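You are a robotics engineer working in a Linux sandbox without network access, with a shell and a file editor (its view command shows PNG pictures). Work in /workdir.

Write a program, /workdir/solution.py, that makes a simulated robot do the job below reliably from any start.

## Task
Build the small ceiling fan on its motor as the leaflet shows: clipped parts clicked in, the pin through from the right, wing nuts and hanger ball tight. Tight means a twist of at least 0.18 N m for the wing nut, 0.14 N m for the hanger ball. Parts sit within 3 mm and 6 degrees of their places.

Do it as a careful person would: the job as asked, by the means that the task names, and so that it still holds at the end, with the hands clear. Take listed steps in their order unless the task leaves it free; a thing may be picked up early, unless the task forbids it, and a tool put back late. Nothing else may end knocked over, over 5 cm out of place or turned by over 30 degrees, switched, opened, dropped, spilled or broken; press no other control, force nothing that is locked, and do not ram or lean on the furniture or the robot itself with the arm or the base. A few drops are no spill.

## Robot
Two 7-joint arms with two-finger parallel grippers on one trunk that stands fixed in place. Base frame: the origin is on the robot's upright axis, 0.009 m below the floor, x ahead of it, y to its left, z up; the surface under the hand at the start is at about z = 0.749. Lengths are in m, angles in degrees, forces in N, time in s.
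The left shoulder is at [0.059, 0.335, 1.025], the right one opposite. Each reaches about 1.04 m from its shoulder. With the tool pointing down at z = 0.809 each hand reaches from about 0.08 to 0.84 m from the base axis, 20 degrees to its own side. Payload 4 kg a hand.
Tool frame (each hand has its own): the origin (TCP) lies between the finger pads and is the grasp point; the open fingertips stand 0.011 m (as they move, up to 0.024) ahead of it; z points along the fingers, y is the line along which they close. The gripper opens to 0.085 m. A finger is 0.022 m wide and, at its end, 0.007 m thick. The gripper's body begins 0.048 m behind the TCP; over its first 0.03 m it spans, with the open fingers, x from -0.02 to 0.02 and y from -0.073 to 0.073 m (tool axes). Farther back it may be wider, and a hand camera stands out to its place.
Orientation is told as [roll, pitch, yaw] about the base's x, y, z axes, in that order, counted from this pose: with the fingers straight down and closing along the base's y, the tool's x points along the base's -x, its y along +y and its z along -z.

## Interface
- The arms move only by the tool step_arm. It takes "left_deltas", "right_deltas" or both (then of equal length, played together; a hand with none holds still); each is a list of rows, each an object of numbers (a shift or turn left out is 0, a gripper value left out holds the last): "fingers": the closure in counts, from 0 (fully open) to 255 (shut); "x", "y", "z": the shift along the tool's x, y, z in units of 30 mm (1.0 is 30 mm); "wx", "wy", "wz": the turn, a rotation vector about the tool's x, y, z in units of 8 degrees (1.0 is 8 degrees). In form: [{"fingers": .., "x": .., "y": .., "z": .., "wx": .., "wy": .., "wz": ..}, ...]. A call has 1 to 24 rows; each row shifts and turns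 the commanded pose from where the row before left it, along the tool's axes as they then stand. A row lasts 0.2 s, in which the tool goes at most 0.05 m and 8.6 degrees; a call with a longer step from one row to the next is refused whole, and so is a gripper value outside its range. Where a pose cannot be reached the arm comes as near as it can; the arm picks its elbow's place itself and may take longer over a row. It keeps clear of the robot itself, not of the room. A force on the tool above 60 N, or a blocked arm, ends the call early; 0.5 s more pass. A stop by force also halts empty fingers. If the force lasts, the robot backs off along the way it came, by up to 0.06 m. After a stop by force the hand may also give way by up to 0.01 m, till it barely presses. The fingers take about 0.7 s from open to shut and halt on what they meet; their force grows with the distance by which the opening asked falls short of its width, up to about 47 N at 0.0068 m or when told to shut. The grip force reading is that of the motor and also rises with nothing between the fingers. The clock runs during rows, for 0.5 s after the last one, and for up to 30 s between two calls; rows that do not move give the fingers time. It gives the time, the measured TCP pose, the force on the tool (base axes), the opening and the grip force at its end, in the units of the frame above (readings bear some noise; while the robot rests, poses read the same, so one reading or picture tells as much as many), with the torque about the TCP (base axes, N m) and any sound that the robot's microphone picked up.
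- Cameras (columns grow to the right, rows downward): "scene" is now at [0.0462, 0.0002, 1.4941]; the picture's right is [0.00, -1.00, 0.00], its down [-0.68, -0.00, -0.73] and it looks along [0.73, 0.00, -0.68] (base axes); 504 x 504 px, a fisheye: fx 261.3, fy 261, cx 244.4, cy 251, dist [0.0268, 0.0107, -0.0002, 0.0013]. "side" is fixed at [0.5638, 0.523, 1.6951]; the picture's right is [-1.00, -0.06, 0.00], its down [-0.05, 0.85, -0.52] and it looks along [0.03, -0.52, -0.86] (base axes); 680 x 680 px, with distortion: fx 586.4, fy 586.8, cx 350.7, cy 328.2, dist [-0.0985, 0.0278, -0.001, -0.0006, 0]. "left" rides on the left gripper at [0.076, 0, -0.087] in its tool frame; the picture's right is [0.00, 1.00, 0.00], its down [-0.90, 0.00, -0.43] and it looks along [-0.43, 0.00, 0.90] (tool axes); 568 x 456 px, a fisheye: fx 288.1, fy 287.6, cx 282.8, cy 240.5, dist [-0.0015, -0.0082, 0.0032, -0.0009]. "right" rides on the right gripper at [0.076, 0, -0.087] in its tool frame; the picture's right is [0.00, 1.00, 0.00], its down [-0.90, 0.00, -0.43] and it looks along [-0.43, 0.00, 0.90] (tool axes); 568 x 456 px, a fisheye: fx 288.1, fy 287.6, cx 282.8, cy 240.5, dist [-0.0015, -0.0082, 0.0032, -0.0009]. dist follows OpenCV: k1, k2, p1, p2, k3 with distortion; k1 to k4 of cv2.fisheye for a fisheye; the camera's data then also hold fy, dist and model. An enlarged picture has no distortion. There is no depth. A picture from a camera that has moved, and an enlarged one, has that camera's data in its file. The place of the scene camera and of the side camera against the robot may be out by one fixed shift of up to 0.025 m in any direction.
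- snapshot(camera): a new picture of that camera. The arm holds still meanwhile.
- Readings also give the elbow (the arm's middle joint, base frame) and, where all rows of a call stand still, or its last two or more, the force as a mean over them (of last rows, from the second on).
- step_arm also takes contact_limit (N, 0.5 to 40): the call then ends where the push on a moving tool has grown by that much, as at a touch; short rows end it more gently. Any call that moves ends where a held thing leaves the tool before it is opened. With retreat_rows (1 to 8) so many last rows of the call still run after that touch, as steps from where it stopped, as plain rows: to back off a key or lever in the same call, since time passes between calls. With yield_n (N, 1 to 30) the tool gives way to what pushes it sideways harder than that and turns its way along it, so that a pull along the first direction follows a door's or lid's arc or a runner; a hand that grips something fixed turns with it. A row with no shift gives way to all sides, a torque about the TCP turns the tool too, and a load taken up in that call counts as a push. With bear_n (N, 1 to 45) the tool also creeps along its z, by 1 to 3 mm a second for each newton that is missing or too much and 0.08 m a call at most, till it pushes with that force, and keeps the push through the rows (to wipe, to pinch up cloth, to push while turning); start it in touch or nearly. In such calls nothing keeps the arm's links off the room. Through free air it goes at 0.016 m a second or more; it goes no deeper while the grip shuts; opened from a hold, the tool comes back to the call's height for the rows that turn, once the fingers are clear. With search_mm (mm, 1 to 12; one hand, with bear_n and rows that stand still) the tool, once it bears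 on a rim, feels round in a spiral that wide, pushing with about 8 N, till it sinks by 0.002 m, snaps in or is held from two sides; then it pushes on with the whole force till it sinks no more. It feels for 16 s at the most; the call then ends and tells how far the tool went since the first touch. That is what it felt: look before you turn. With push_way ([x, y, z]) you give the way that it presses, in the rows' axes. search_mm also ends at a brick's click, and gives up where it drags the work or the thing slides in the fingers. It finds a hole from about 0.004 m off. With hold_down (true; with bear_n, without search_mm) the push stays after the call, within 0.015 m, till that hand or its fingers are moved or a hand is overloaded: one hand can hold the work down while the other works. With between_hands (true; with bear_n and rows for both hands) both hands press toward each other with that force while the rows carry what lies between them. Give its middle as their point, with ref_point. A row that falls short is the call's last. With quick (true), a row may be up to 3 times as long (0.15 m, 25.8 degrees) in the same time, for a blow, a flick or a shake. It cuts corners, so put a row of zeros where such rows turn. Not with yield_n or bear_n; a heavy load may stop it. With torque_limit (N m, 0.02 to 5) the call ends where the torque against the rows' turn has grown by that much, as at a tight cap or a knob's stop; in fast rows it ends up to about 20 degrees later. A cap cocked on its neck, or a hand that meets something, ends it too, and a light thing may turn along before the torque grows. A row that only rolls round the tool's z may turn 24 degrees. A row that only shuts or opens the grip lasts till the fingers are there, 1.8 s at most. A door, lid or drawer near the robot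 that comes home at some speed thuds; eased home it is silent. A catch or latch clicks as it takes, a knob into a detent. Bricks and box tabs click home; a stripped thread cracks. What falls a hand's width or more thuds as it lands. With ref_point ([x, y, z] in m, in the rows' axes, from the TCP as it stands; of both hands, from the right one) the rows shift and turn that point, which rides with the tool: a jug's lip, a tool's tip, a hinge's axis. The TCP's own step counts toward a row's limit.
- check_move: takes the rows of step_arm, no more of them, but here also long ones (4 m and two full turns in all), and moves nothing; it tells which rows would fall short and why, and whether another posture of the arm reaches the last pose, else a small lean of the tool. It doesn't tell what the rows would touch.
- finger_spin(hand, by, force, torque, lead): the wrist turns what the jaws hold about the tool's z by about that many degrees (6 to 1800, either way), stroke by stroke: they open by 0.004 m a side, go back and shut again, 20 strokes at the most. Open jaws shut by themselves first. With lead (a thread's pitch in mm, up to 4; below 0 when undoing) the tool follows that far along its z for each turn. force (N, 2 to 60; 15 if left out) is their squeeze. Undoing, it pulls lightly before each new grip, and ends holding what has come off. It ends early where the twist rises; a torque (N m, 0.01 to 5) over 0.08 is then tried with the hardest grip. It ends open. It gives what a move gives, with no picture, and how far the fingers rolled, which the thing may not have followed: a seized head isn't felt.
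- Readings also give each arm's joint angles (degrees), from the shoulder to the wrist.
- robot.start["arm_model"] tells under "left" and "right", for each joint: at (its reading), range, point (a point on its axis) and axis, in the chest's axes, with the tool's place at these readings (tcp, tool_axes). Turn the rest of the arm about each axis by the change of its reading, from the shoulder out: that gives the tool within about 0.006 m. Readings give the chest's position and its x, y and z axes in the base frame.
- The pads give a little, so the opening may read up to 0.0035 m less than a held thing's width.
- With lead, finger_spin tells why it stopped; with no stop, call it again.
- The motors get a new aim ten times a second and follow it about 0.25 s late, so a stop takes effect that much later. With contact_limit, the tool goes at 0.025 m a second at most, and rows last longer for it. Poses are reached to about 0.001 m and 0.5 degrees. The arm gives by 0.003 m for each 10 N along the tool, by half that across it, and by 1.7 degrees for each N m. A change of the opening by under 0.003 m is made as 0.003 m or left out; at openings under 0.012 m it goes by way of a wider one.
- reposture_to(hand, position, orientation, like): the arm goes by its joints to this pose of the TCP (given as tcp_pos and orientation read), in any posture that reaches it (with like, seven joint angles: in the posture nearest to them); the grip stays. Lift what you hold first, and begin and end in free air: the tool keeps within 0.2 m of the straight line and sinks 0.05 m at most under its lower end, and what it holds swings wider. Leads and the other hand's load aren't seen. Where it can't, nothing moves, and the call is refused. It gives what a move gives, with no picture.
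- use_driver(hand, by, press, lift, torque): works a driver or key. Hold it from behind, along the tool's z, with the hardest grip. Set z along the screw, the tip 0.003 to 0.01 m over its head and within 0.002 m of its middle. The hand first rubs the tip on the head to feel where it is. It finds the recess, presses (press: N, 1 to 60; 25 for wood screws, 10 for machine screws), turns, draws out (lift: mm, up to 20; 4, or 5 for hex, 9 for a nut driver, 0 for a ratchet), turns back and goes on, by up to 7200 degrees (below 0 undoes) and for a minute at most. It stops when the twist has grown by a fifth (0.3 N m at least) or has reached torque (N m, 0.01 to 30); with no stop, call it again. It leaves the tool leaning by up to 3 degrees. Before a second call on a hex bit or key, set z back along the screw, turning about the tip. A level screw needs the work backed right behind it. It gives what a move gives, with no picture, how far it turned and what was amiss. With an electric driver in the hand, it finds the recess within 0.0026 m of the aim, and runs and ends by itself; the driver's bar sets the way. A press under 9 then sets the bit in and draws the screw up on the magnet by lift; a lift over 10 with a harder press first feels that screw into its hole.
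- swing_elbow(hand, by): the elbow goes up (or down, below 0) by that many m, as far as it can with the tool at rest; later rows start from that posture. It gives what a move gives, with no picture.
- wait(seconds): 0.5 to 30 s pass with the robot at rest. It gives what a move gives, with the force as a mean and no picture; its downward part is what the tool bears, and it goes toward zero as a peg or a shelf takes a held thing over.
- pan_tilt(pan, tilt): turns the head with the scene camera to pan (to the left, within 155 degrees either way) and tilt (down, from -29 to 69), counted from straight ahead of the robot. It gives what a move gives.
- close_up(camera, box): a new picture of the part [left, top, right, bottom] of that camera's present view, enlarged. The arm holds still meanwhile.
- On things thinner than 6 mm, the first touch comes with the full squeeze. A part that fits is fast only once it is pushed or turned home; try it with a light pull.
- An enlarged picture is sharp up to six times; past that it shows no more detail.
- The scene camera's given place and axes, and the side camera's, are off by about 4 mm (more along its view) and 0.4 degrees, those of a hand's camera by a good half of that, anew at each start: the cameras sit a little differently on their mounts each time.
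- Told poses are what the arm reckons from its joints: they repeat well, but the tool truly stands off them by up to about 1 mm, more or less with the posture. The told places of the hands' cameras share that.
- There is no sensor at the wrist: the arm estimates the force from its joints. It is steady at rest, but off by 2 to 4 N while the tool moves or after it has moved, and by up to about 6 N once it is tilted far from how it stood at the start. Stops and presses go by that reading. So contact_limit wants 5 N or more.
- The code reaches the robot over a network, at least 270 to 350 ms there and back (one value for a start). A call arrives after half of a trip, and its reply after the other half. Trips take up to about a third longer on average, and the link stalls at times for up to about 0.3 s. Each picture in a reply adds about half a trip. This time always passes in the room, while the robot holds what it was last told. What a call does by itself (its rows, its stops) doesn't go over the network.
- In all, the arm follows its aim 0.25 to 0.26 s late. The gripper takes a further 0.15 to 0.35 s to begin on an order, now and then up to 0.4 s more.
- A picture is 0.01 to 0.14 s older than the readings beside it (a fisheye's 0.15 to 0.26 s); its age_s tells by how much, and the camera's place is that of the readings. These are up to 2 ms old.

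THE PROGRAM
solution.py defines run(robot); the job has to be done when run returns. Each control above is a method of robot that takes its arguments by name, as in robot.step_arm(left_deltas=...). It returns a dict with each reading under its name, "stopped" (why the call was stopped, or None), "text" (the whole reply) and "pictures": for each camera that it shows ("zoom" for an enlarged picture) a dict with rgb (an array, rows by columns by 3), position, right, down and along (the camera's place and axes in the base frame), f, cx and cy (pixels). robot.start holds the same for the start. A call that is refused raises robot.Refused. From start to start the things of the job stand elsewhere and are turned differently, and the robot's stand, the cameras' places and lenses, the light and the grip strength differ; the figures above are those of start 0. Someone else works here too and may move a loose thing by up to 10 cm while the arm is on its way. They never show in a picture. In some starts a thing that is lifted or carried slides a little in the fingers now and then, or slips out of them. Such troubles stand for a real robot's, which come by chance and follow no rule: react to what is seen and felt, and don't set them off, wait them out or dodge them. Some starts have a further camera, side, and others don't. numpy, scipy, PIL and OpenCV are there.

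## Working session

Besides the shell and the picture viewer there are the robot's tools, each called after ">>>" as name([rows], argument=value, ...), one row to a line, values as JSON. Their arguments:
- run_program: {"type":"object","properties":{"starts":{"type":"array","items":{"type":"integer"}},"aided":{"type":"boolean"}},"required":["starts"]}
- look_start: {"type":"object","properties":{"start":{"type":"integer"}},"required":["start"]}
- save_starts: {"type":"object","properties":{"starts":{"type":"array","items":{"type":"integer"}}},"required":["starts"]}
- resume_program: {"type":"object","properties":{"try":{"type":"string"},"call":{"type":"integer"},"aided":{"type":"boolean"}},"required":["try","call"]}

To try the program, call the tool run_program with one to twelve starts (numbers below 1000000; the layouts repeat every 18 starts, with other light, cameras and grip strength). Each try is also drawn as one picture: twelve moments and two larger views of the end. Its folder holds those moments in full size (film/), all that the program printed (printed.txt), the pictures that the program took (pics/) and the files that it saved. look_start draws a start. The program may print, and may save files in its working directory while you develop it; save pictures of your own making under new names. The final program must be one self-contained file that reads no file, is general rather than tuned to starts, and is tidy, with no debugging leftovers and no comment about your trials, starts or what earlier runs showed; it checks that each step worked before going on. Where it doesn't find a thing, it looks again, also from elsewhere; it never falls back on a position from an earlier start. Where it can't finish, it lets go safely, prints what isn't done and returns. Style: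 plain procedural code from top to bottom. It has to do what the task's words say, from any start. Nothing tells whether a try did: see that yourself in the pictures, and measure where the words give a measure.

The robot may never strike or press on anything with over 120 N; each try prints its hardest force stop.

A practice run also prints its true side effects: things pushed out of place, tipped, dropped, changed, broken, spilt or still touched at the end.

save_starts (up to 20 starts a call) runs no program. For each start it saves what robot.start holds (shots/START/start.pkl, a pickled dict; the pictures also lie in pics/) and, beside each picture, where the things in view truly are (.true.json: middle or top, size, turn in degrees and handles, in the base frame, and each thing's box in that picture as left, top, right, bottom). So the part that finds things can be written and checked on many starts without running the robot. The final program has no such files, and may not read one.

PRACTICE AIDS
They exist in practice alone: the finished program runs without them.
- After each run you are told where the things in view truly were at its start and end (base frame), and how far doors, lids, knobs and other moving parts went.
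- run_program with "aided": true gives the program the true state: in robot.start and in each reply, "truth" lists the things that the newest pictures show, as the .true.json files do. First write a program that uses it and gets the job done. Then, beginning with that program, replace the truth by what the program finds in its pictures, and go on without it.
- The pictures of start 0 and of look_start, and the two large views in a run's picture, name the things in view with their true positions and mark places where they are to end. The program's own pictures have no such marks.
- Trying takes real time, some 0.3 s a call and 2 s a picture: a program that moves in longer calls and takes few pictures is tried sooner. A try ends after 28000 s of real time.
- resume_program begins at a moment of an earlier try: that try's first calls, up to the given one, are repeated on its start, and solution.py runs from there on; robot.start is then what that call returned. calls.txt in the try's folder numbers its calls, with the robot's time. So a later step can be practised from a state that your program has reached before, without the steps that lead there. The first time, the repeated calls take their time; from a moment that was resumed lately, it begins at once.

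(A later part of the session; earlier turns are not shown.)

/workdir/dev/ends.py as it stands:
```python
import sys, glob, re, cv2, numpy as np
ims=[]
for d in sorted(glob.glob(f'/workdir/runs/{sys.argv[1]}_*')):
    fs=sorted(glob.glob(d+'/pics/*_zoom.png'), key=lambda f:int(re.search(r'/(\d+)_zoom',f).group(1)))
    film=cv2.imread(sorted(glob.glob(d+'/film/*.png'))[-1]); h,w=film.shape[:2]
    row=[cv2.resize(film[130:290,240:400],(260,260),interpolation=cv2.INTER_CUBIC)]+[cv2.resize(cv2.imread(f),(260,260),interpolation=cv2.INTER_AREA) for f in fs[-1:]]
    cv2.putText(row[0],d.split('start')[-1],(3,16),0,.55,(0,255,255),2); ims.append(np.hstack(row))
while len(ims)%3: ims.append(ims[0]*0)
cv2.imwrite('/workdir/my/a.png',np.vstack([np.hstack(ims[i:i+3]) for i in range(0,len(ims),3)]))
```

>>> run_program(starts=[650017,217354,733582,148215,905114,362888,571235,819609,46744,688459], aided=false)

```text
start 650017: the program ran to its end; ended at 2825 s after 1542 calls; force stops 0; side effects: none; picture: runs/074_start650017/film.png
truly, at the start (base frame, m): small blade middle [0.463, 0.28, 0.743], turned -87.0 degrees; blade clamp middle [0.748, -0.272, 0.748], turned -2.0 degrees; small blade middle [0.586, 0.309, 0.749], turned 88.0 degrees; blade clamp middle [0.746, -0.328, 0.748], turned -2.0 degrees; small blade middle [0.676, 0.305, 0.749], turned 88.0 degrees; blade clamp middle [0.743, -0.375, 0.748], turned 3.0 degrees; small blade middle [0.766, 0.301, 0.749], turned 88.0 degrees; blade clamp middle [0.741, -0.44, 0.748], turned -2.0 degrees; short downrod middle [0.593, -0.271, 0.799], turned -92.0 degrees; clevis pin middle [0.631, -0.428, 0.737], turned 165.0 degrees; yoke cover middle [0.436, -0.046, 0.759], turned 134.0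 degrees; ceiling canopy middle [0.513, -0.508, 0.748], turned 47.0 degrees; wing nut middle [0.606, -0.153, 0.738], turned -172.0 degrees; wing nut middle [0.661, -0.219, 0.738], turned 136.0 degrees; wing nut middle [0.802, -0.397, 0.738], turned -84.0 degrees; wing nut middle [0.86, -0.39, 0.738], turned -163.0 degrees
truly, at the end (base frame, m): small blade middle [0.535, 0.088, 0.786], turned 131.0 degrees; blade clamp middle [0.695, -0.091, 0.792], turned 132.0 degrees; small blade middle [0.521, -0.13, 0.786], turned -140.0 degrees; blade clamp middle [0.574, -0.085, 0.792], turned 40.0 degrees; small blade middle [0.753, 0.076, 0.786], turned 42.0 degrees; blade clamp middle [0.58, 0.036, 0.792], turned -49.0 degrees; small blade middle [0.741, -0.143, 0.786], turned -48.0 degrees; blade clamp middle [0.702, 0.03, 0.792], turned 42.0 degrees; short downrod middle [0.638, -0.028, 0.846], turned -95.0 degrees; clevis pin middle [0.637, -0.029, 0.803], turned -91.0 degrees; yoke cover middle [0.638, -0.028, 0.812], turned -165.0 degrees; ceiling canopy middle [0.638, -0.028, 0.857], turned 23.0 degrees; wing nut middle [0.695, -0.092, 0.804], turned -20.0 degrees; wing nut middle [0.574, -0.086, 0.804], turned -64.0 degrees; wing nut middle [0.58, 0.036, 0.804], turned 144.0 degrees; wing nut middle [0.701, 0.03, 0.804], turned -166.0 degrees
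The fan is built.

start 217354: the program ran to its end; ended at 2674 s after 1441 calls; force stops 0; side effects: none; picture: runs/074_start217354/film.png
truly, at the start (base frame, m): small blade middle [0.437, 0.331, 0.742], turned -88.0 degrees; blade clamp middle [0.764, -0.227, 0.749], turned -8.0 degrees; small blade middle [0.569, 0.347, 0.751], turned 91.0 degrees; blade clamp middle [0.769, -0.275, 0.749], turned 5.0 degrees; small blade middle [0.715, 0.191, 0.74], turned 7.0 degrees; blade clamp middle [0.77, -0.342, 0.749], turned -3.0 degrees; small blade middle [0.661, 0.398, 0.751], turned -94.0 degrees; blade clamp middle [0.768, -0.388, 0.749], turned -4.0 degrees; short downrod middle [0.61, -0.231, 0.801], turned -89.0 degrees; clevis pin middle [0.623, -0.28, 0.745], turned 103.0 degrees; yoke cover middle [0.494, -0.22, 0.76], turned 175.0 degrees; ceiling canopy middle [0.493, -0.383, 0.749], turned -52.0 degrees; wing nut middle [0.644, -0.179, 0.741], turned 17.0 degrees; wing nut middle [0.693, -0.239, 0.741], turned 37.0 degrees; wing nut middle [0.705, -0.367, 0.739], turned 138.0 degrees; wing nut middle [0.749, -0.445, 0.739], turned -52.0 degrees
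truly, at the end (base frame, m): small blade middle [0.75, 0.123, 0.788], turned 44.0 degrees; blade clamp middle [0.702, -0.046, 0.793], turned -45.0 degrees; small blade middle [0.531, 0.124, 0.788], turned 134.0 degrees; blade clamp middle [0.58, -0.047, 0.793], turned 45.0 degrees; small blade middle [0.531, -0.095, 0.788], turned -136.0 degrees; blade clamp middle [0.579, 0.075, 0.793], turned 134.0 degrees; small blade middle [0.751, -0.094, 0.788], turned -44.0 degrees; blade clamp middle [0.701, 0.076, 0.793], turned 44.0 degrees; short downrod middle [0.64, 0.014, 0.848], turned 90.0 degrees; clevis pin middle [0.64, 0.013, 0.804], turned -90.0 degrees; yoke cover middle [0.64, 0.014, 0.813], turned -15.0 degrees; ceiling canopy middle [0.641, 0.015, 0.858], turned -72.0 degrees; wing nut middle [0.58, -0.047, 0.805], turned 96.0 degrees; wing nut middle [0.702, -0.046, 0.805], turned -160.0 degrees; wing nut middle [0.579, 0.074, 0.805], turned 132.0 degrees; wing nut middle [0.7, 0.076, 0.805], turned 132.0 degrees
The fan is built.

start 733582: the program ran to its end; ended at 1695 s after 866 calls; force stops 0; side effects: none; picture: runs/074_start733582/film.png
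truly, at the start (base frame, m): small blade middle [0.587, 0.322, 0.752], turned 86.0 degrees; blade clamp middle [0.822, -0.27, 0.751], turned -4.0 degrees; small blade middle [0.677, 0.316, 0.752], turned 86.0 degrees; blade clamp middle [0.816, -0.332, 0.751], turned 5.0 degrees; small blade middle [0.767, 0.309, 0.752], turned 86.0 degrees; blade clamp middle [0.814, -0.386, 0.751], turned -11.0 degrees; small blade middle [0.857, 0.303, 0.752], turned 86.0 degrees; blade clamp middle [0.81, -0.437, 0.751], turned -4.0 degrees; short downrod middle [0.667, -0.264, 0.802], turned -94.0 degrees; clevis pin middle [0.546, -0.176, 0.74], turned -66.0 degrees; yoke cover middle [0.555, -0.289, 0.762], turned -95.0 degrees; ceiling canopy middle [0.558, -0.528, 0.751], turned -8.0 degrees; wing nut middle [0.722, -0.277, 0.741], turned 73.0 degrees; wing nut middle [0.863, -0.222, 0.743], turned -15.0 degrees; wing nut middle [0.717, -0.418, 0.743], turned -17.0 degrees; wing nut middle [0.645, -0.543, 0.741], turned -28.0 degrees
truly, at the end (base frame, m): small blade middle [0.587, 0.322, 0.752], turned 86.0 degrees; blade clamp middle [0.822, -0.27, 0.751], turned -4.0 degrees; small blade middle [0.603, -0.125, 0.789], turned -138.0 degrees; blade clamp middle [0.816, -0.332, 0.751], turned 5.0 degrees; small blade middle [0.617, 0.095, 0.789], turned 131.0 degrees; blade clamp middle [0.814, -0.386, 0.751], turned -11.0 degrees; small blade middle [0.843, 0.303, 0.746], turned 59.0 degrees; blade clamp middle [0.81, -0.437, 0.751], turned -4.0 degrees; short downrod middle [0.667, -0.264, 0.802], turned -94.0 degrees; clevis pin middle [0.671, -0.179, 0.74], turned 92.0 degrees; yoke cover middle [0.555, -0.289, 0.762], turned -95.0 degrees; ceiling canopy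 middle [0.558, -0.528, 0.751], turned -8.0 degrees; wing nut middle [0.722, -0.277, 0.741], turned 73.0 degrees; wing nut middle [0.737, -0.198, 0.743], turned -47.0 degrees; wing nut middle [0.717, -0.418, 0.743], turned -17.0 degrees; wing nut middle [0.645, -0.543, 0.741], turned -28.0 degrees
Setback: the blade has slipped out.
Setback: the blade had to be drawn out first.
Setback: the blade can be neither taken nor drawn out.
Setback: the blade can be neither taken nor drawn out.
Setback: the blade can be neither taken nor drawn out.
Setback: the blade can be neither taken nor drawn out.
Setback: the blade can be neither taken nor drawn out.
Setback: the blade can be neither taken nor drawn out.
Setback: the blade can be neither taken nor drawn out.
Setback: the blade can be neither taken nor drawn out.
Setback: the blade can be neither taken nor drawn out.
Setback: the blade can be neither taken nor drawn out.
Setback: the blade can be neither taken nor drawn out.
Setback: the blade can be neither taken nor drawn out.
Setback: the blade can be neither taken nor drawn out.
Not done: blade, blade, clamp, clamp, clamp, clamp, wing nut, wing nut, wing nut, wing nut, downrod, pin, yoke cover, canopy, hanger ball.

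start 148215: the program ran to its end; ended at 3275 s after 1734 calls; force stops 0; side effects: none; picture: runs/074_start148215/film.png
truly, at the start (base frame, m): small blade middle [0.502, 0.152, 0.755], turned -84.0 degrees; blade clamp middle [0.76, -0.393, 0.76], turned -12.0 degrees; small blade middle [0.632, 0.194, 0.762], turned 84.0 degrees; blade clamp middle [0.753, -0.435, 0.76], turned -4.0 degrees; small blade middle [0.722, 0.185, 0.762], turned 84.0 degrees; blade clamp middle [0.75, -0.5, 0.76], turned -9.0 degrees; small blade middle [0.848, 0.2, 0.756], turned 71.0 degrees; blade clamp middle [0.744, -0.563, 0.76], turned -6.0 degrees; short downrod middle [0.605, -0.385, 0.812], turned -96.0 degrees; clevis pin middle [0.671, -0.44, 0.75], turned 117.0 degrees; yoke cover middle [0.513, -0.405, 0.771], turned -102.0 degrees; ceiling canopy middle [0.466, -0.559, 0.76], turned -127.0 degrees; wing nut middle [0.652, -0.303, 0.75], turned -79.0 degrees; wing nut middle [0.679, -0.422, 0.75], turned -66.0 degrees; wing nut middle [0.663, -0.519, 0.752], turned -4.0 degrees; wing nut middle [0.608, -0.546, 0.75], turned -9.0 degrees
truly, at the end (base frame, m): small blade middle [0.567, -0.023, 0.799], turned 128.0 degrees; blade clamp middle [0.718, -0.212, 0.804], turned -52.0 degrees; small blade middle [0.785, -0.048, 0.799], turned 38.0 degrees; blade clamp middle [0.598, -0.198, 0.804], turned 39.0 degrees; small blade middle [0.761, -0.266, 0.799], turned -52.0 degrees; blade clamp middle [0.61, -0.078, 0.804], turned -52.0 degrees; small blade middle [0.544, -0.242, 0.799], turned -141.0 degrees; blade clamp middle [0.731, -0.09, 0.804], turned 38.0 degrees; short downrod middle [0.664, -0.145, 0.859], turned -96.0 degrees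; clevis pin middle [0.664, -0.146, 0.815], turned -95.0 degrees; yoke cover middle [0.664, -0.145, 0.824], turned -107.0 degrees; ceiling canopy middle [0.664, -0.145, 0.869], turned -137.0 degrees; wing nut middle [0.597, -0.199, 0.816], turned 76.0 degrees; wing nut middle [0.61, -0.078, 0.816], turned -135.0 degrees; wing nut middle [0.718, -0.211, 0.816], turned 31.0 degrees; wing nut middle [0.731, -0.09, 0.816], turned 92.0 degrees
Setback: the wing nut is not yet tight.
Setback: the wing nut has slipped out.
Setback: the canopy has slipped out.
The fan is built.

start 905114: the program ran to its end; ended at 2990 s after 1579 calls; force stops 0; side effects: none; picture: runs/074_start905114/film.png
truly, at the start (base frame, m): small blade middle [0.486, 0.409, 0.751], turned 88.0 degrees; blade clamp middle [0.744, -0.178, 0.75], turned -1.0 degrees; small blade middle [0.576, 0.406, 0.751], turned 88.0 degrees; blade clamp middle [0.734, -0.234, 0.75], turned 3.0 degrees; small blade middle [0.619, 0.252, 0.737], turned -2.0 degrees; blade clamp middle [0.735, -0.286, 0.75], turned -2.0 degrees; small blade middle [0.837, 0.4, 0.739], turned 56.0 degrees; blade clamp middle [0.737, -0.354, 0.75], turned -4.0 degrees; short downrod middle [0.584, -0.174, 0.801], turned -92.0 degrees; clevis pin middle [0.64, -0.197, 0.739], turned 74.0 degrees; yoke cover middle [0.477, -0.191, 0.761], turned -74.0 degrees; ceiling canopy middle [0.471, -0.348, 0.75], turned -35.0 degrees; wing nut middle [0.762, 0.041, 0.739], turned -177.0 degrees; wing nut middle [0.666, -0.184, 0.739], turned 146.0 degrees; wing nut middle [0.643, -0.265, 0.739], turned -91.0 degrees; wing nut middle [0.661, -0.383, 0.742], turned 15.0 degrees
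truly, at the end (base frame, m): small blade middle [0.512, -0.033, 0.788], turned -140.0 degrees; blade clamp middle [0.686, 0.006, 0.794], turned -48.0 degrees; small blade middle [0.526, 0.186, 0.788], turned 130.0 degrees; blade clamp middle [0.565, 0.012, 0.794], turned 41.0 degrees; small blade middle [0.743, 0.174, 0.788], turned 42.0 degrees; blade clamp middle [0.571, 0.133, 0.794], turned -49.0 degrees; small blade middle [0.732, -0.045, 0.788], turned -48.0 degrees; blade clamp middle [0.692, 0.128, 0.794], turned 42.0 degrees; short downrod middle [0.628, 0.07, 0.848], turned -95.0 degrees; clevis pin middle [0.628, 0.069, 0.805], turned -92.0 degrees; yoke cover middle [0.628, 0.069, 0.814], turned -56.0 degrees; ceiling canopy middle [0.629, 0.07, 0.859], turned 113.0 degrees; wing nut middle [0.692, 0.128, 0.806], turned -60.0 degrees; wing nut middle [0.686, 0.006, 0.806], turned 28.0 degrees; wing nut middle [0.565, 0.012, 0.806], turned 164.0 degrees; wing nut middle [0.57, 0.133, 0.806], turned -91.0 degrees
Setback: the wing nut has moved.
Setback: the wing nut is not where it was.
The fan is built.

start 362888: the program ran to its end; ended at 2880 s after 1570 calls; force stops 0; side effects: none; picture: runs/074_start362888/film.png
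truly, at the start (base frame, m): small blade middle [0.474, 0.142, 0.754], turned -101.0 degrees; blade clamp middle [0.735, -0.31, 0.758], turned -7.0 degrees; small blade middle [0.666, 0.1, 0.745], turned 0.0 degrees; blade clamp middle [0.728, -0.365, 0.758], turned -7.0 degrees; small blade middle [0.707, 0.271, 0.759], turned 83.0 degrees; blade clamp middle [0.722, -0.421, 0.758], turned -7.0 degrees; small blade middle [0.848, 0.321, 0.746], turned -62.0 degrees; blade clamp middle [0.715, -0.477, 0.758], turned -7.0 degrees; short downrod middle [0.58, -0.297, 0.809], turned -97.0 degrees; clevis pin middle [0.504, -0.23, 0.747], turned -128.0 degrees; yoke cover middle [0.46, -0.346, 0.769], turned 53.0 degrees; ceiling canopy middle [0.447, -0.577, 0.758], turned 93.0 degrees; wing nut middle [0.668, -0.187, 0.75], turned -26.0 degrees; wing nut middle [0.637, -0.326, 0.75], turned 1.0 degrees; wing nut middle [0.788, -0.418, 0.747], turned 59.0 degrees; wing nut middle [0.798, -0.484, 0.747], turned 136.0 degrees
truly, at the end (base frame, m): small blade middle [0.549, 0.065, 0.796], turned 127.0 degrees; blade clamp middle [0.696, -0.126, 0.802], turned -53.0 degrees; small blade middle [0.52, -0.151, 0.796], turned -144.0 degrees; blade clamp middle [0.576, -0.11, 0.802], turned 36.0 degrees; small blade middle [0.766, 0.037, 0.796], turned 37.0 degrees; blade clamp middle [0.591, 0.01, 0.802], turned -52.0 degrees; small blade middle [0.738, -0.18, 0.796], turned -52.0 degrees; blade clamp middle [0.711, -0.004, 0.802], turned 37.0 degrees; short downrod middle [0.643, -0.058, 0.856], turned -99.0 degrees; clevis pin middle [0.643, -0.059, 0.813], turned -97.0 degrees; yoke cover middle [0.643, -0.058, 0.822], turned 59.0 degrees; ceiling canopy middle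 [0.643, -0.057, 0.867], turned 14.0 degrees; wing nut middle [0.696, -0.125, 0.814], turned -175.0 degrees; wing nut middle [0.575, -0.11, 0.814], turned -75.0 degrees; wing nut middle [0.711, -0.005, 0.814], turned 83.0 degrees; wing nut middle [0.591, 0.011, 0.814], turned 0.0 degrees
Setback: the blade has moved.
Setback: the blade had to be drawn out first.
Setback: the wing nut has moved.
The fan is built.

start 571235: the program ran to its end; ended at 2860 s after 1492 calls; force stops 0; side effects: none; picture: runs/074_start571235/film.png
truly, at the start (base frame, m): small blade middle [0.514, 0.287, 0.765], turned 89.0 degrees; blade clamp middle [0.78, -0.291, 0.763], turned -1.0 degrees; small blade middle [0.604, 0.286, 0.765], turned 89.0 degrees; blade clamp middle [0.779, -0.352, 0.763], turned 5.0 degrees; small blade middle [0.694, 0.285, 0.765], turned 89.0 degrees; blade clamp middle [0.777, -0.4, 0.763], turned -7.0 degrees; small blade middle [0.822, 0.228, 0.758], turned 112.0 degrees; blade clamp middle [0.778, -0.459, 0.763], turned -1.0 degrees; short downrod middle [0.625, -0.293, 0.815], turned -91.0 degrees; clevis pin middle [0.648, -0.345, 0.756], turned 146.0 degrees; yoke cover middle [0.496, -0.229, 0.774], turned 3.0 degrees; ceiling canopy middle [0.532, -0.361, 0.763], turned 16.0 degrees; wing nut middle [0.71, -0.304, 0.753], turned 167.0 degrees; wing nut middle [0.706, -0.389, 0.753], turned 136.0 degrees; wing nut middle [0.652, -0.484, 0.753], turned -134.0 degrees; wing nut middle [0.887, -0.367, 0.753], turned 31.0 degrees
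truly, at the end (base frame, m): small blade middle [0.551, -0.155, 0.802], turned -137.0 degrees; blade clamp middle [0.723, -0.112, 0.807], turned -47.0 degrees; small blade middle [0.777, 0.056, 0.802], turned 42.0 degrees; blade clamp middle [0.602, -0.108, 0.807], turned 43.0 degrees; small blade middle [0.771, -0.162, 0.802], turned -47.0 degrees; blade clamp middle [0.605, 0.013, 0.807], turned -47.0 degrees; small blade middle [0.558, 0.065, 0.802], turned 132.0 degrees; blade clamp middle [0.726, 0.01, 0.807], turned 42.0 degrees; short downrod middle [0.663, -0.049, 0.862], turned 87.0 degrees; clevis pin middle [0.664, -0.05, 0.818], turned -91.0 degrees; yoke cover middle [0.664, -0.049, 0.827], turned 156.0 degrees; ceiling canopy middle [0.664, -0.049, 0.872], turned 83.0 degrees; wing nut middle [0.601, -0.108, 0.819], turned 107.0 degrees; wing nut middle [0.723, -0.111, 0.819], turned -121.0 degrees; wing nut middle [0.726, 0.01, 0.819], turned 107.0 degrees; wing nut middle [0.604, 0.013, 0.819], turned 111.0 degrees
Setback: the pin had to be drawn out first.
The fan is built.

start 819609: the program ran to its end; ended at 2890 s after 1560 calls; force stops 0; side effects: none; picture: runs/074_start819609/film.png
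truly, at the start (base frame, m): small blade middle [0.528, 0.217, 0.756], turned 87.0 degrees; blade clamp middle [0.769, -0.372, 0.755], turned -3.0 degrees; small blade middle [0.618, 0.212, 0.756], turned 87.0 degrees; blade clamp middle [0.768, -0.428, 0.755], turned 1.0 degrees; small blade middle [0.726, 0.129, 0.754], turned 85.0 degrees; blade clamp middle [0.764, -0.475, 0.755], turned 4.0 degrees; small blade middle [0.881, 0.192, 0.742], turned -104.0 degrees; blade clamp middle [0.76, -0.54, 0.755], turned -3.0 degrees; short downrod middle [0.614, -0.368, 0.806], turned -93.0 degrees; clevis pin middle [0.594, -0.53, 0.744], turned 171.0 degrees; yoke cover middle [0.465, -0.374, 0.766], turned 158.0 degrees; ceiling canopy middle [0.484, -0.573, 0.755], turned 72.0 degrees; wing nut middle [0.692, -0.315, 0.744], turned -80.0 degrees; wing nut middle [0.698, -0.378, 0.744], turned -71.0 degrees; wing nut middle [0.686, -0.491, 0.744], turned -13.0 degrees; wing nut middle [0.753, -0.595, 0.744], turned -144.0 degrees
truly, at the end (base frame, m): small blade middle [0.764, -0.243, 0.793], turned -49.0 degrees; blade clamp middle [0.72, -0.19, 0.799], turned -49.0 degrees; small blade middle [0.781, -0.024, 0.793], turned 40.0 degrees; blade clamp middle [0.599, -0.182, 0.799], turned 40.0 degrees; small blade middle [0.563, -0.007, 0.793], turned 129.0 degrees; blade clamp middle [0.728, -0.068, 0.799], turned 42.0 degrees; small blade middle [0.547, -0.227, 0.793], turned -139.0 degrees; blade clamp middle [0.606, -0.06, 0.799], turned 130.0 degrees; short downrod middle [0.664, -0.126, 0.853], turned -95.0 degrees; clevis pin middle [0.663, -0.127, 0.81], turned -94.0 degrees; yoke cover middle [0.663, -0.126, 0.819], turned 159.0 degrees; ceiling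 canopy middle [0.664, -0.126, 0.864], turned 88.0 degrees; wing nut middle [0.598, -0.182, 0.811], turned 91.0 degrees; wing nut middle [0.72, -0.19, 0.811], turned 110.0 degrees; wing nut middle [0.728, -0.069, 0.811], turned 106.0 degrees; wing nut middle [0.607, -0.061, 0.811], turned 137.0 degrees
Setback: the blade had to be drawn out first.
Setback: the blade had to be drawn out first.
The fan is built.

start 46744: the program ran to its end; ended at 3306 s after 1725 calls; force stops 0; side effects: none; picture: runs/074_start46744/film.png
truly, at the start (base frame, m): small blade middle [0.482, 0.211, 0.737], turned 81.0 degrees; blade clamp middle [0.782, -0.343, 0.748], turned 3.0 degrees; small blade middle [0.618, 0.24, 0.749], turned 88.0 degrees; blade clamp middle [0.773, -0.389, 0.748], turned -3.0 degrees; small blade middle [0.708, 0.237, 0.749], turned 88.0 degrees; blade clamp middle [0.774, -0.455, 0.748], turned -4.0 degrees; small blade middle [0.887, 0.24, 0.737], turned -125.0 degrees; blade clamp middle [0.773, -0.508, 0.748], turned -2.0 degrees; short downrod middle [0.625, -0.339, 0.799], turned -92.0 degrees; clevis pin middle [0.617, -0.275, 0.737], turned 75.0 degrees; yoke cover middle [0.495, -0.297, 0.759], turned -101.0 degrees; ceiling canopy middle [0.484, -0.472, 0.748], turned 146.0 degrees; wing nut middle [0.702, -0.322, 0.737], turned 70.0 degrees; wing nut middle [0.67, -0.273, 0.74], turned -8.0 degrees; wing nut middle [0.724, -0.448, 0.737], turned -93.0 degrees; wing nut middle [0.823, -0.557, 0.737], turned 140.0 degrees
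truly, at the end (base frame, m): small blade middle [0.773, -0.211, 0.786], turned -48.0 degrees; blade clamp middle [0.728, -0.159, 0.792], turned -48.0 degrees; small blade middle [0.786, 0.006, 0.786], turned 40.0 degrees; blade clamp middle [0.606, -0.154, 0.792], turned 42.0 degrees; small blade middle [0.566, 0.02, 0.786], turned 131.0 degrees; blade clamp middle [0.612, -0.032, 0.792], turned -49.0 degrees; small blade middle [0.555, -0.2, 0.786], turned -138.0 degrees; blade clamp middle [0.733, -0.038, 0.792], turned 41.0 degrees; short downrod middle [0.67, -0.096, 0.846], turned -94.0 degrees; clevis pin middle [0.67, -0.098, 0.803], turned -92.0 degrees; yoke cover middle [0.67, -0.096, 0.812], turned 36.0 degrees; ceiling canopy middle [0.67, -0.096, 0.857], turned -132.0 degrees; wing nut middle [0.606, -0.154, 0.804], turned -7.0 degrees; wing nut middle [0.727, -0.16, 0.804], turned -14.0 degrees; wing nut middle [0.612, -0.032, 0.804], turned 153.0 degrees; wing nut middle [0.733, -0.038, 0.804], turned 90.0 degrees
Setback: the blade had to be drawn out first.
Setback: the blade had to be drawn out first.
Setback: the wing nut has moved.
Setback: the wing nut is not where it was.
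Setback: the wing nut is not yet tight.
The fan is built.

start 688459: the program ran to its end; ended at 2755 s after 1524 calls; force stops 0; side effects: none; picture: runs/074_start688459/film.png
truly, at the start (base frame, m): small blade middle [0.533, 0.382, 0.761], turned 84.0 degrees; blade clamp middle [0.751, -0.21, 0.76], turned -10.0 degrees; small blade middle [0.622, 0.373, 0.761], turned 84.0 degrees; blade clamp middle [0.744, -0.273, 0.76], turned -6.0 degrees; small blade middle [0.712, 0.364, 0.761], turned 84.0 degrees; blade clamp middle [0.738, -0.335, 0.76], turned 2.0 degrees; small blade middle [0.859, 0.429, 0.748], turned 120.0 degrees; blade clamp middle [0.733, -0.384, 0.76], turned -6.0 degrees; short downrod middle [0.595, -0.206, 0.811], turned -96.0 degrees; clevis pin middle [0.623, -0.329, 0.749], turned -148.0 degrees; yoke cover middle [0.46, -0.167, 0.771], turned 149.0 degrees; ceiling canopy middle [0.461, -0.315, 0.76], turned 84.0 degrees; wing nut middle [0.75, -0.152, 0.752], turned -40.0 degrees; wing nut middle [0.666, -0.22, 0.75], turned -69.0 degrees; wing nut middle [0.658, -0.277, 0.752], turned -9.0 degrees; wing nut middle [0.642, -0.352, 0.75], turned 62.0 degrees
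truly, at the end (base frame, m): small blade middle [0.776, 0.129, 0.798], turned 37.0 degrees; blade clamp middle [0.586, -0.02, 0.804], turned -141.0 degrees; small blade middle [0.532, -0.062, 0.798], turned -142.0 degrees; blade clamp middle [0.708, -0.033, 0.804], turned -51.0 degrees; small blade middle [0.558, 0.156, 0.798], turned 127.0 degrees; blade clamp middle [0.6, 0.102, 0.804], turned 128.0 degrees; small blade middle [0.752, -0.086, 0.798], turned -51.0 degrees; blade clamp middle [0.721, 0.088, 0.804], turned 37.0 degrees; short downrod middle [0.654, 0.034, 0.858], turned -98.0 degrees; clevis pin middle [0.654, 0.033, 0.815], turned -96.0 degrees; yoke cover middle [0.654, 0.034, 0.824], turned 4.0 degrees; ceiling canopy middle [0.654, 0.033, 0.869], turned -27.0 degrees; wing nut middle [0.708, -0.033, 0.816], turned -168.0 degrees; wing nut middle [0.587, -0.02, 0.816], turned 146.0 degrees; wing nut middle [0.6, 0.101, 0.816], turned -89.0 degrees; wing nut middle [0.721, 0.088, 0.816], turned -57.0 degrees
Setback: the blade had to be drawn out first.
The fan is built.
```

```bash
cd /workdir && python3 dev/ends.py 074; ls runs/074_start733582 runs/074_start733582/film; ls runs/074_start733582/pics | wc -l; cat runs/074_start733582/printed.txt | head -5
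```

```text
runs/074_start733582:
calls.txt
film
film.png
pics
printed.txt
solution.py

runs/074_start733582/film:
00_0s.png
01_53s.png
02_105s.png
03_171s.png
04_265s.png
05_413s.png
06_575s.png
07_833s.png
08_989s.png
09_1225s.png
10_1439s.png
11_1695s.png
360
Setback: the blade has slipped out.
Setback: the blade had to be drawn out first.
Setback: the blade can be neither taken nor drawn out.
Setback: the blade can be neither taken nor drawn out.
Setback: the blade can be neither taken nor drawn out.
```

View /workdir/my/a.png

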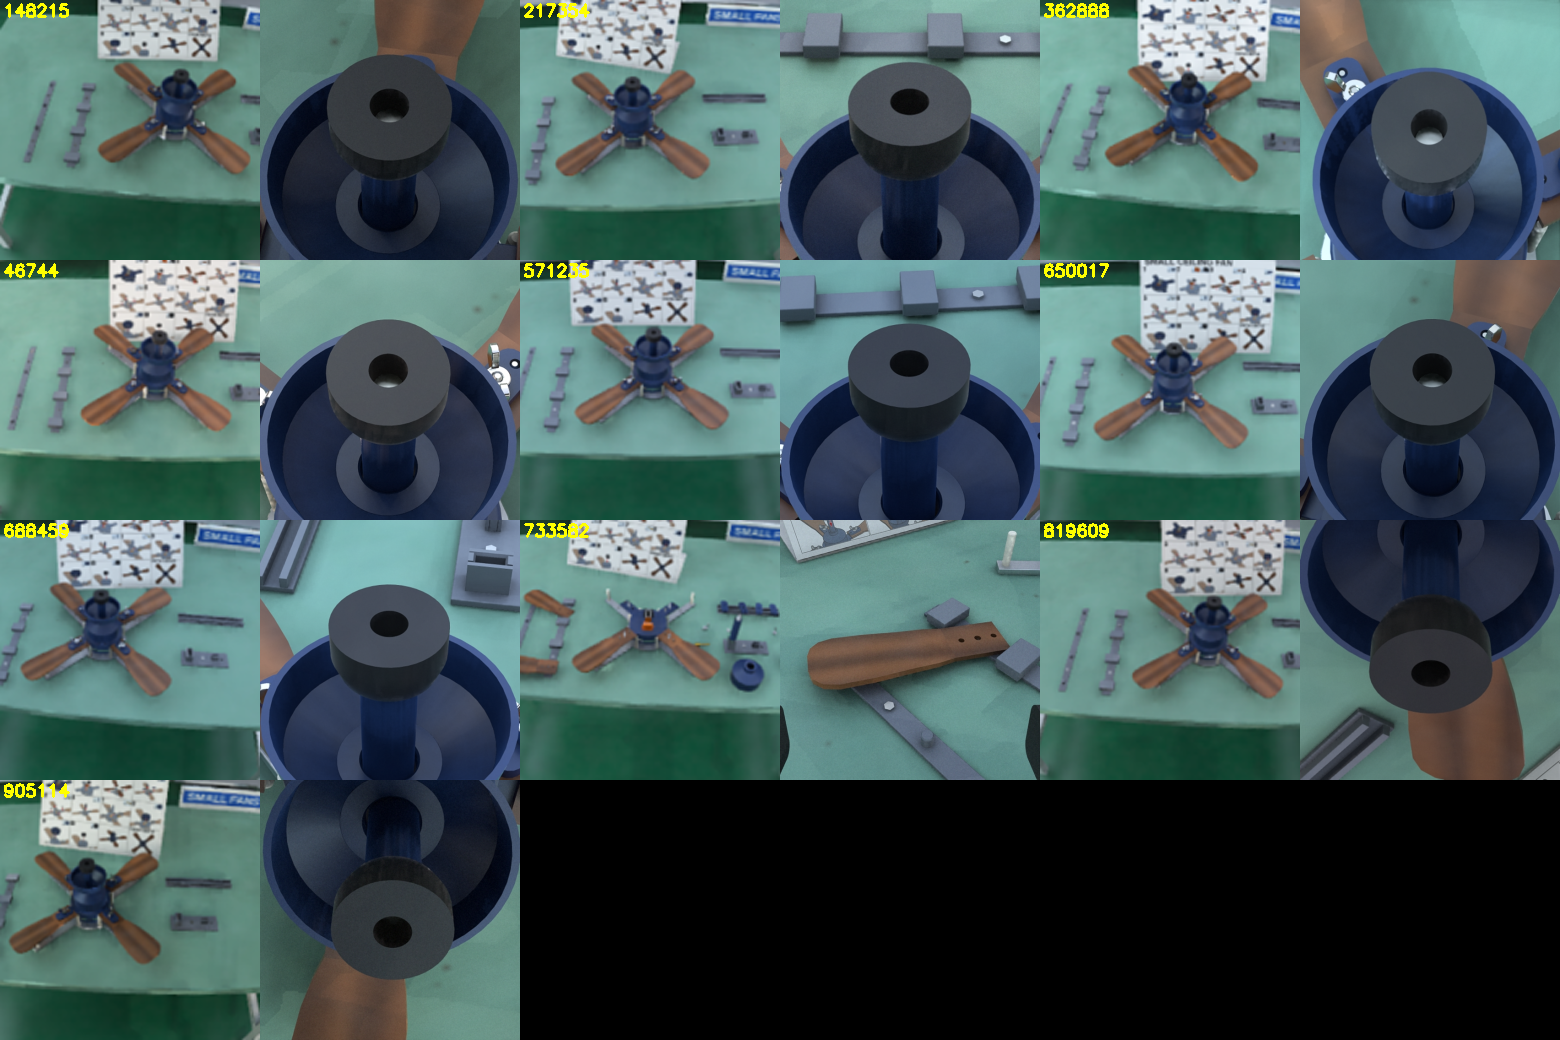

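View /workdir/runs/074_start733582/film.png

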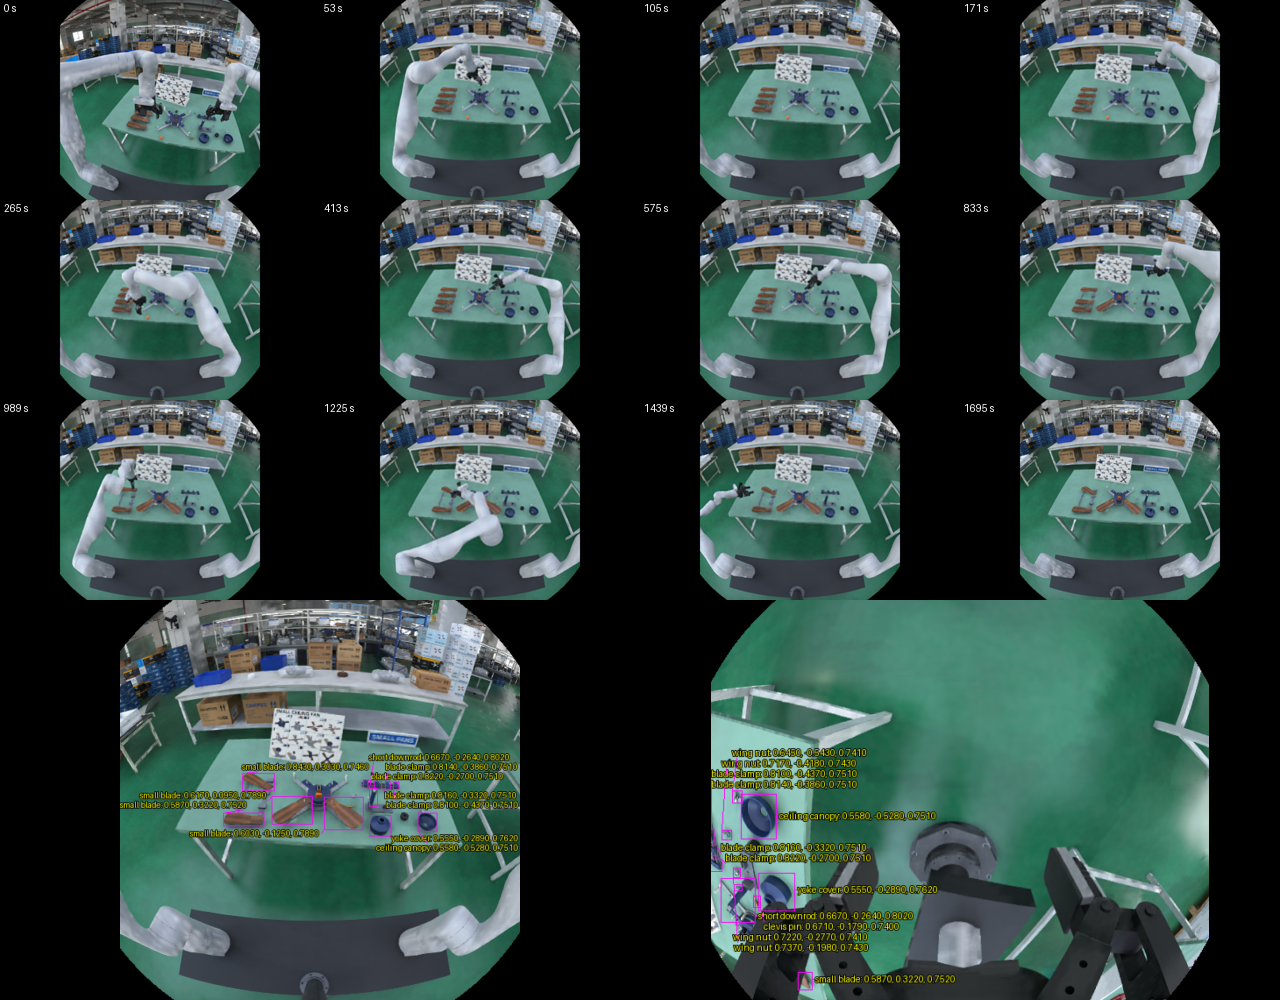

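```bash
cd /workdir && grep -n "^def " solution.py | sed -n 60,175p; grep -n "neither taken" -B 45 -A 30 solution.py
```

```text
504:def gripper_boxes(width):
513:def gripper_solid(width):
518:def gripper_points(width, count=2):
525:def view_of(picture, correction=np.eye(4)):
533:def project(view, points):
538:def in_picture(view, pixels, border=4):
542:def sample(image, pixels):
547:def hidden(eye, points, faces):
561:def seen_edges(model, pose, view, blockers=(), most=700):
574:def find_edges(model, pose, view, scope, blockers):
596:def edge_errors(edges, pose, spread):
609:def fit(model, guess, views, slack, scope=3.0, axes=np.eye(4), blockers=()):
635:def edge_grain(view, faintest):
645:def edge_marks(model, pose, view, blockers, most):
653:def alignment(model, pose, view, grain, blockers):
661:def calibrate(views, motor):
696:def colour_masks(view):
714:def paint(corners, size):
722:def silhouette(view, solids, margin=0):
729:def cast(view, points, height):
735:def seen_at(view, pixels, height):
740:def match(view, evidence, model, poses, middle, radius, cell):
760:def match_motor(view, height):
771:def middle_of(name, pose):
775:def cloud_of(name, pose):
779:def solid_of(thing):
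783:def fixed_solids():
787:def out_of_bounds(view):
793:def evidence_for(name, view, others, keen=False):
815:def agreement(name, pose, view, evidence):
821:def recognise(name, views, evidence, pixel, radius, floor, hunches=()):
839:def blob_poses(name, views, evidences, middle, count=150):
862:def edge_poses(name, views, grains, middle, count=2500):
880:def recognise_tumbled(name, views, others, middle):
906:def spot_stood_rod(view, others):
913:def spot(name, view, others, keen):
935:def match_leaflet(view):
947:def overlap(a, b):
953:def new_thing(name, pose, merit):
957:def take_stock(views, refuted, keen):
972:def stray_edges(view):
982:def suspects(views, refuted):
998:def missing(name, things):
1004:def all_but(thing):
1008:def obstacles(things):
1014:def height_map(points, spread):
1025:def room(points, pose, width, most=10.0):
1034:def swing_over(hand, goal, width):
1062:def travel(hand, goal, then=(), width=None):
1082:def standby(hand, aside):
1088:def park(hand):
1098:def zoom(hand, point, half):
1116:def sightline(slant, bearing):
1121:def viewpoint(hand, point, distance, direction=Z):
1137:def look(hand, point, distance, half, direction=Z):
1146:def outlooks(thing, hand, points, middle, distance):
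1159:def look_twice(thing):
1170:def nearer_hand(point):
1176:def set_motor(pose):
1181:def find_motor():
1195:def measure_motor(hand):
1209:def refit(thing, views, slack=(4, 4, 6, 6, 6, 6), scope=4.0):
1219:def settled(name, pose):
1243:def afloat(name, pose):
1248:def turned_over(thing):
1252:def mix_ups(name, pose):
1262:def inspect(thing):
1286:def find_top(thing):
1304:def confirmed(thing, views):
1316:def survey():
1357:def fitted_things():
1361:def taken_seats(name):
1365:def free_seats(name):
1371:def way_out(name):
1376:def nearest_seat(thing):
1385:def blade_points(seats):
1389:def neighbours(thing):
1396:def covered(thing, seats, margin=20):
1404:def resting_places(thing, rests, count):
1422:def makeshift_grips(name, pose):
1439:def lift_off_bench(poses, width):
1447:def over_bench(pose, width):
1451:def best_access(points, pose, width, ways):
1468:def grip_costs(name, places, final, holds):
1491:def cheapest_route(take, put, final, direct):
1509:def plan_over(thing, seats, stopovers, choice, direct):
1538:def plan(thing, direct=True):
1558:def easiest(courses, costs, width, things):
1573:def touches(face, leans, rolls=(0,)):
1580:def trail(name, pose, point, pull):
1591:def pull_on(name, pose, hooked):
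1608:def plan_drag(thing):
1651:def feel_toward(hand, goal, limit=8):
1658:def back_off(hand, way, distance):
1662:def pinch_point(pose, width):
1666:def frame_for(thing):
1670:def zoom_on_load(move):
1674:def pick(move):
1707:def measure_load(move, view, looseness=1, slides=()):
1729:def examine(move):
1750:def let_go(move, way, jaw):
1762:def set_down(move, place, way, jaw):
1772:def put_back(move):
1784:def lay_down(hand):
1792:def drag(thing):
1814:def line_up(move):
1827:def ease_in(hand, goal, way):
1835:def mount(move):
1857:def lean_on(hand, way, force, rest):
1871:def push_home(thing, face, leans, force):
1886:def click_in(thing):
1897:def push_through(thing):
1903:def resisted(reply):
1907:def stays_put(hand):
1913:def screw_nut(thing):
1946:def holds_fast(hand, centre):
1595-    way = facing[:3, 0]
1596-    pull = way * random.uniform(25, 70 + PARTS[name]["radius"])
1597-    if hooked:
1598-        middle = middle_of(name, pose)
1599-        point = middle + way * (np.min((cloud - middle) @ way) - random.uniform(3, 16))
1600-        return shift(*point[:2], floor + 4.5) @ facing, pull, trail(name, pose, middle, pull)
1601-    for point in random.choice(cloud, (99, 2)).mean(1):
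1602-        nearby = cloud[np.linalg.norm((cloud - point)[:, :2], axis=1) < 5]
1603-        if len(nearby) >= 20:
1604-            break
1605-    return shift(*point[:2], nearby[:, 2].max(initial=floor)) @ facing, pull, trail(name, pose, point, pull)
1606-
1607-
1608-def plan_drag(thing):
1609-    """A hand and a course on which its shut fingertips draw the thing to where it is easier to take.
1610-
1611-    The hand turns as the thing would by itself, so it does not matter how well the fingertips cling to it.
1612-    """
1613-    name, start, floor, random, options = thing["name"], thing["pose"], STATE["bench"][2, 3], STATE["random"], []
1614-    pose, points, small = settled(name, start), obstacles(all_but(thing)), PARTS[name]["radius"] < 30
1615-    cloud, around, tall = cloud_of(name, pose), KDTree(points), KDTree(points[points[:, 2] > floor + 25, :2])
1616-    sparse = points[around.query_ball_point(middle_of(name, pose), PARTS[name]["radius"] + 110)[::10]]
1617-    for hooked in random.random(800) < (1 if name == "wing nut" else 0.6 * small):
1618-        face, pull, poses = pull_on(name, pose, hooked)
1619-        outlines = [cloud_of(name, later)[::5] for later in poses]
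1620-        if (moved(inverse(STATE["bench"]), middle_of(name, poses[-1]))[0] < -200
1621-                or any(around.query(outline + 4 * Z, distance_upper_bound=2)[0].min() < 2 for outline in outlines[1:])):
1622-            continue
1623-        motions = np.array(poses[::-4][::-1]) @ inverse(pose)
1624-        free = (tip for tip in random.permutation(touches(face, span(60), (0, 90))) if room(sparse, tip, 0, 3) > 2)
1625-        tips = [tip for tip, _ in zip(free, range(80))
1626-                if not hooked or (3 < room(cloud, tip, 0) < 9 and min(abs(face[:3, 0] @ tip[:3, :2])) < 0.3)]
1627-        if not tips:
1628-            continue
1629-        courses = np.array([[shift(0, 0, 40) @ tip @ shift(0, 0, -50), tip @ shift(0, 0, -50), tip @ shift(0, 0, -14),
1630-                             tip, *motions @ tip] for tip in tips])
1631-        try:
1632-            hand, course = easiest(courses, between(courses[:, 0, :3, 2], -Z) / 30, 0, all_but(thing))
1633-        except Failed:
1634-            continue
1635-        clearance = min(tall.query(outlines[-1][:, :2])[0].min(), 60)
1636-        options.append(((hand, course, poses[-1]), np.linalg.norm(pull) / 30 - clearance / 6 - 8 * hooked))
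1637-        if len(options) == 50:
1638-            break
1639-    if not options:
1640:        raise Failed(f"the {name} can be neither taken nor drawn out")
1641-    rated = []
1642-    for option, cost in sorted(options, key=second)[:8 if small else 50]:
1643-        thing["pose"] = option[2]
1644-        rated.append((option, cost + min(plan(thing)["cost"], 60)))
1645-    thing["pose"] = start
1646-    return min(rated, key=second)[0]
1647-
1648-
1649-# ---------------------------------------------------------------- taking things and putting them down
1650-
1651-def feel_toward(hand, goal, limit=8):
1652-    """Goes straight to the goal unless the tool meets something; gives what is left of the way."""
1653-    way = unit((goal - tool(hand))[:3, 3])
1654-    follow(hand, line(tool(hand), goal, 10), contact_limit=limit)
1655-    return (goal - tool(hand))[:3, 3] @ way
1656-
1657-
1658-def back_off(hand, way, distance):
1659-    follow(hand, line(tool(hand), within_reach(hand, shift(*way * distance) @ tool(hand)), 15))
1660-
1661-
1662-def pinch_point(pose, width):
1663-    return moved(pose, Z * (fingertip(width) - 5))
1664-
1665-
1666-def frame_for(thing):
1667-    return 25 + min(PARTS[thing["name"]]["radius"], 45)
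1668-
1669-
1670-def zoom_on_load(move):
```

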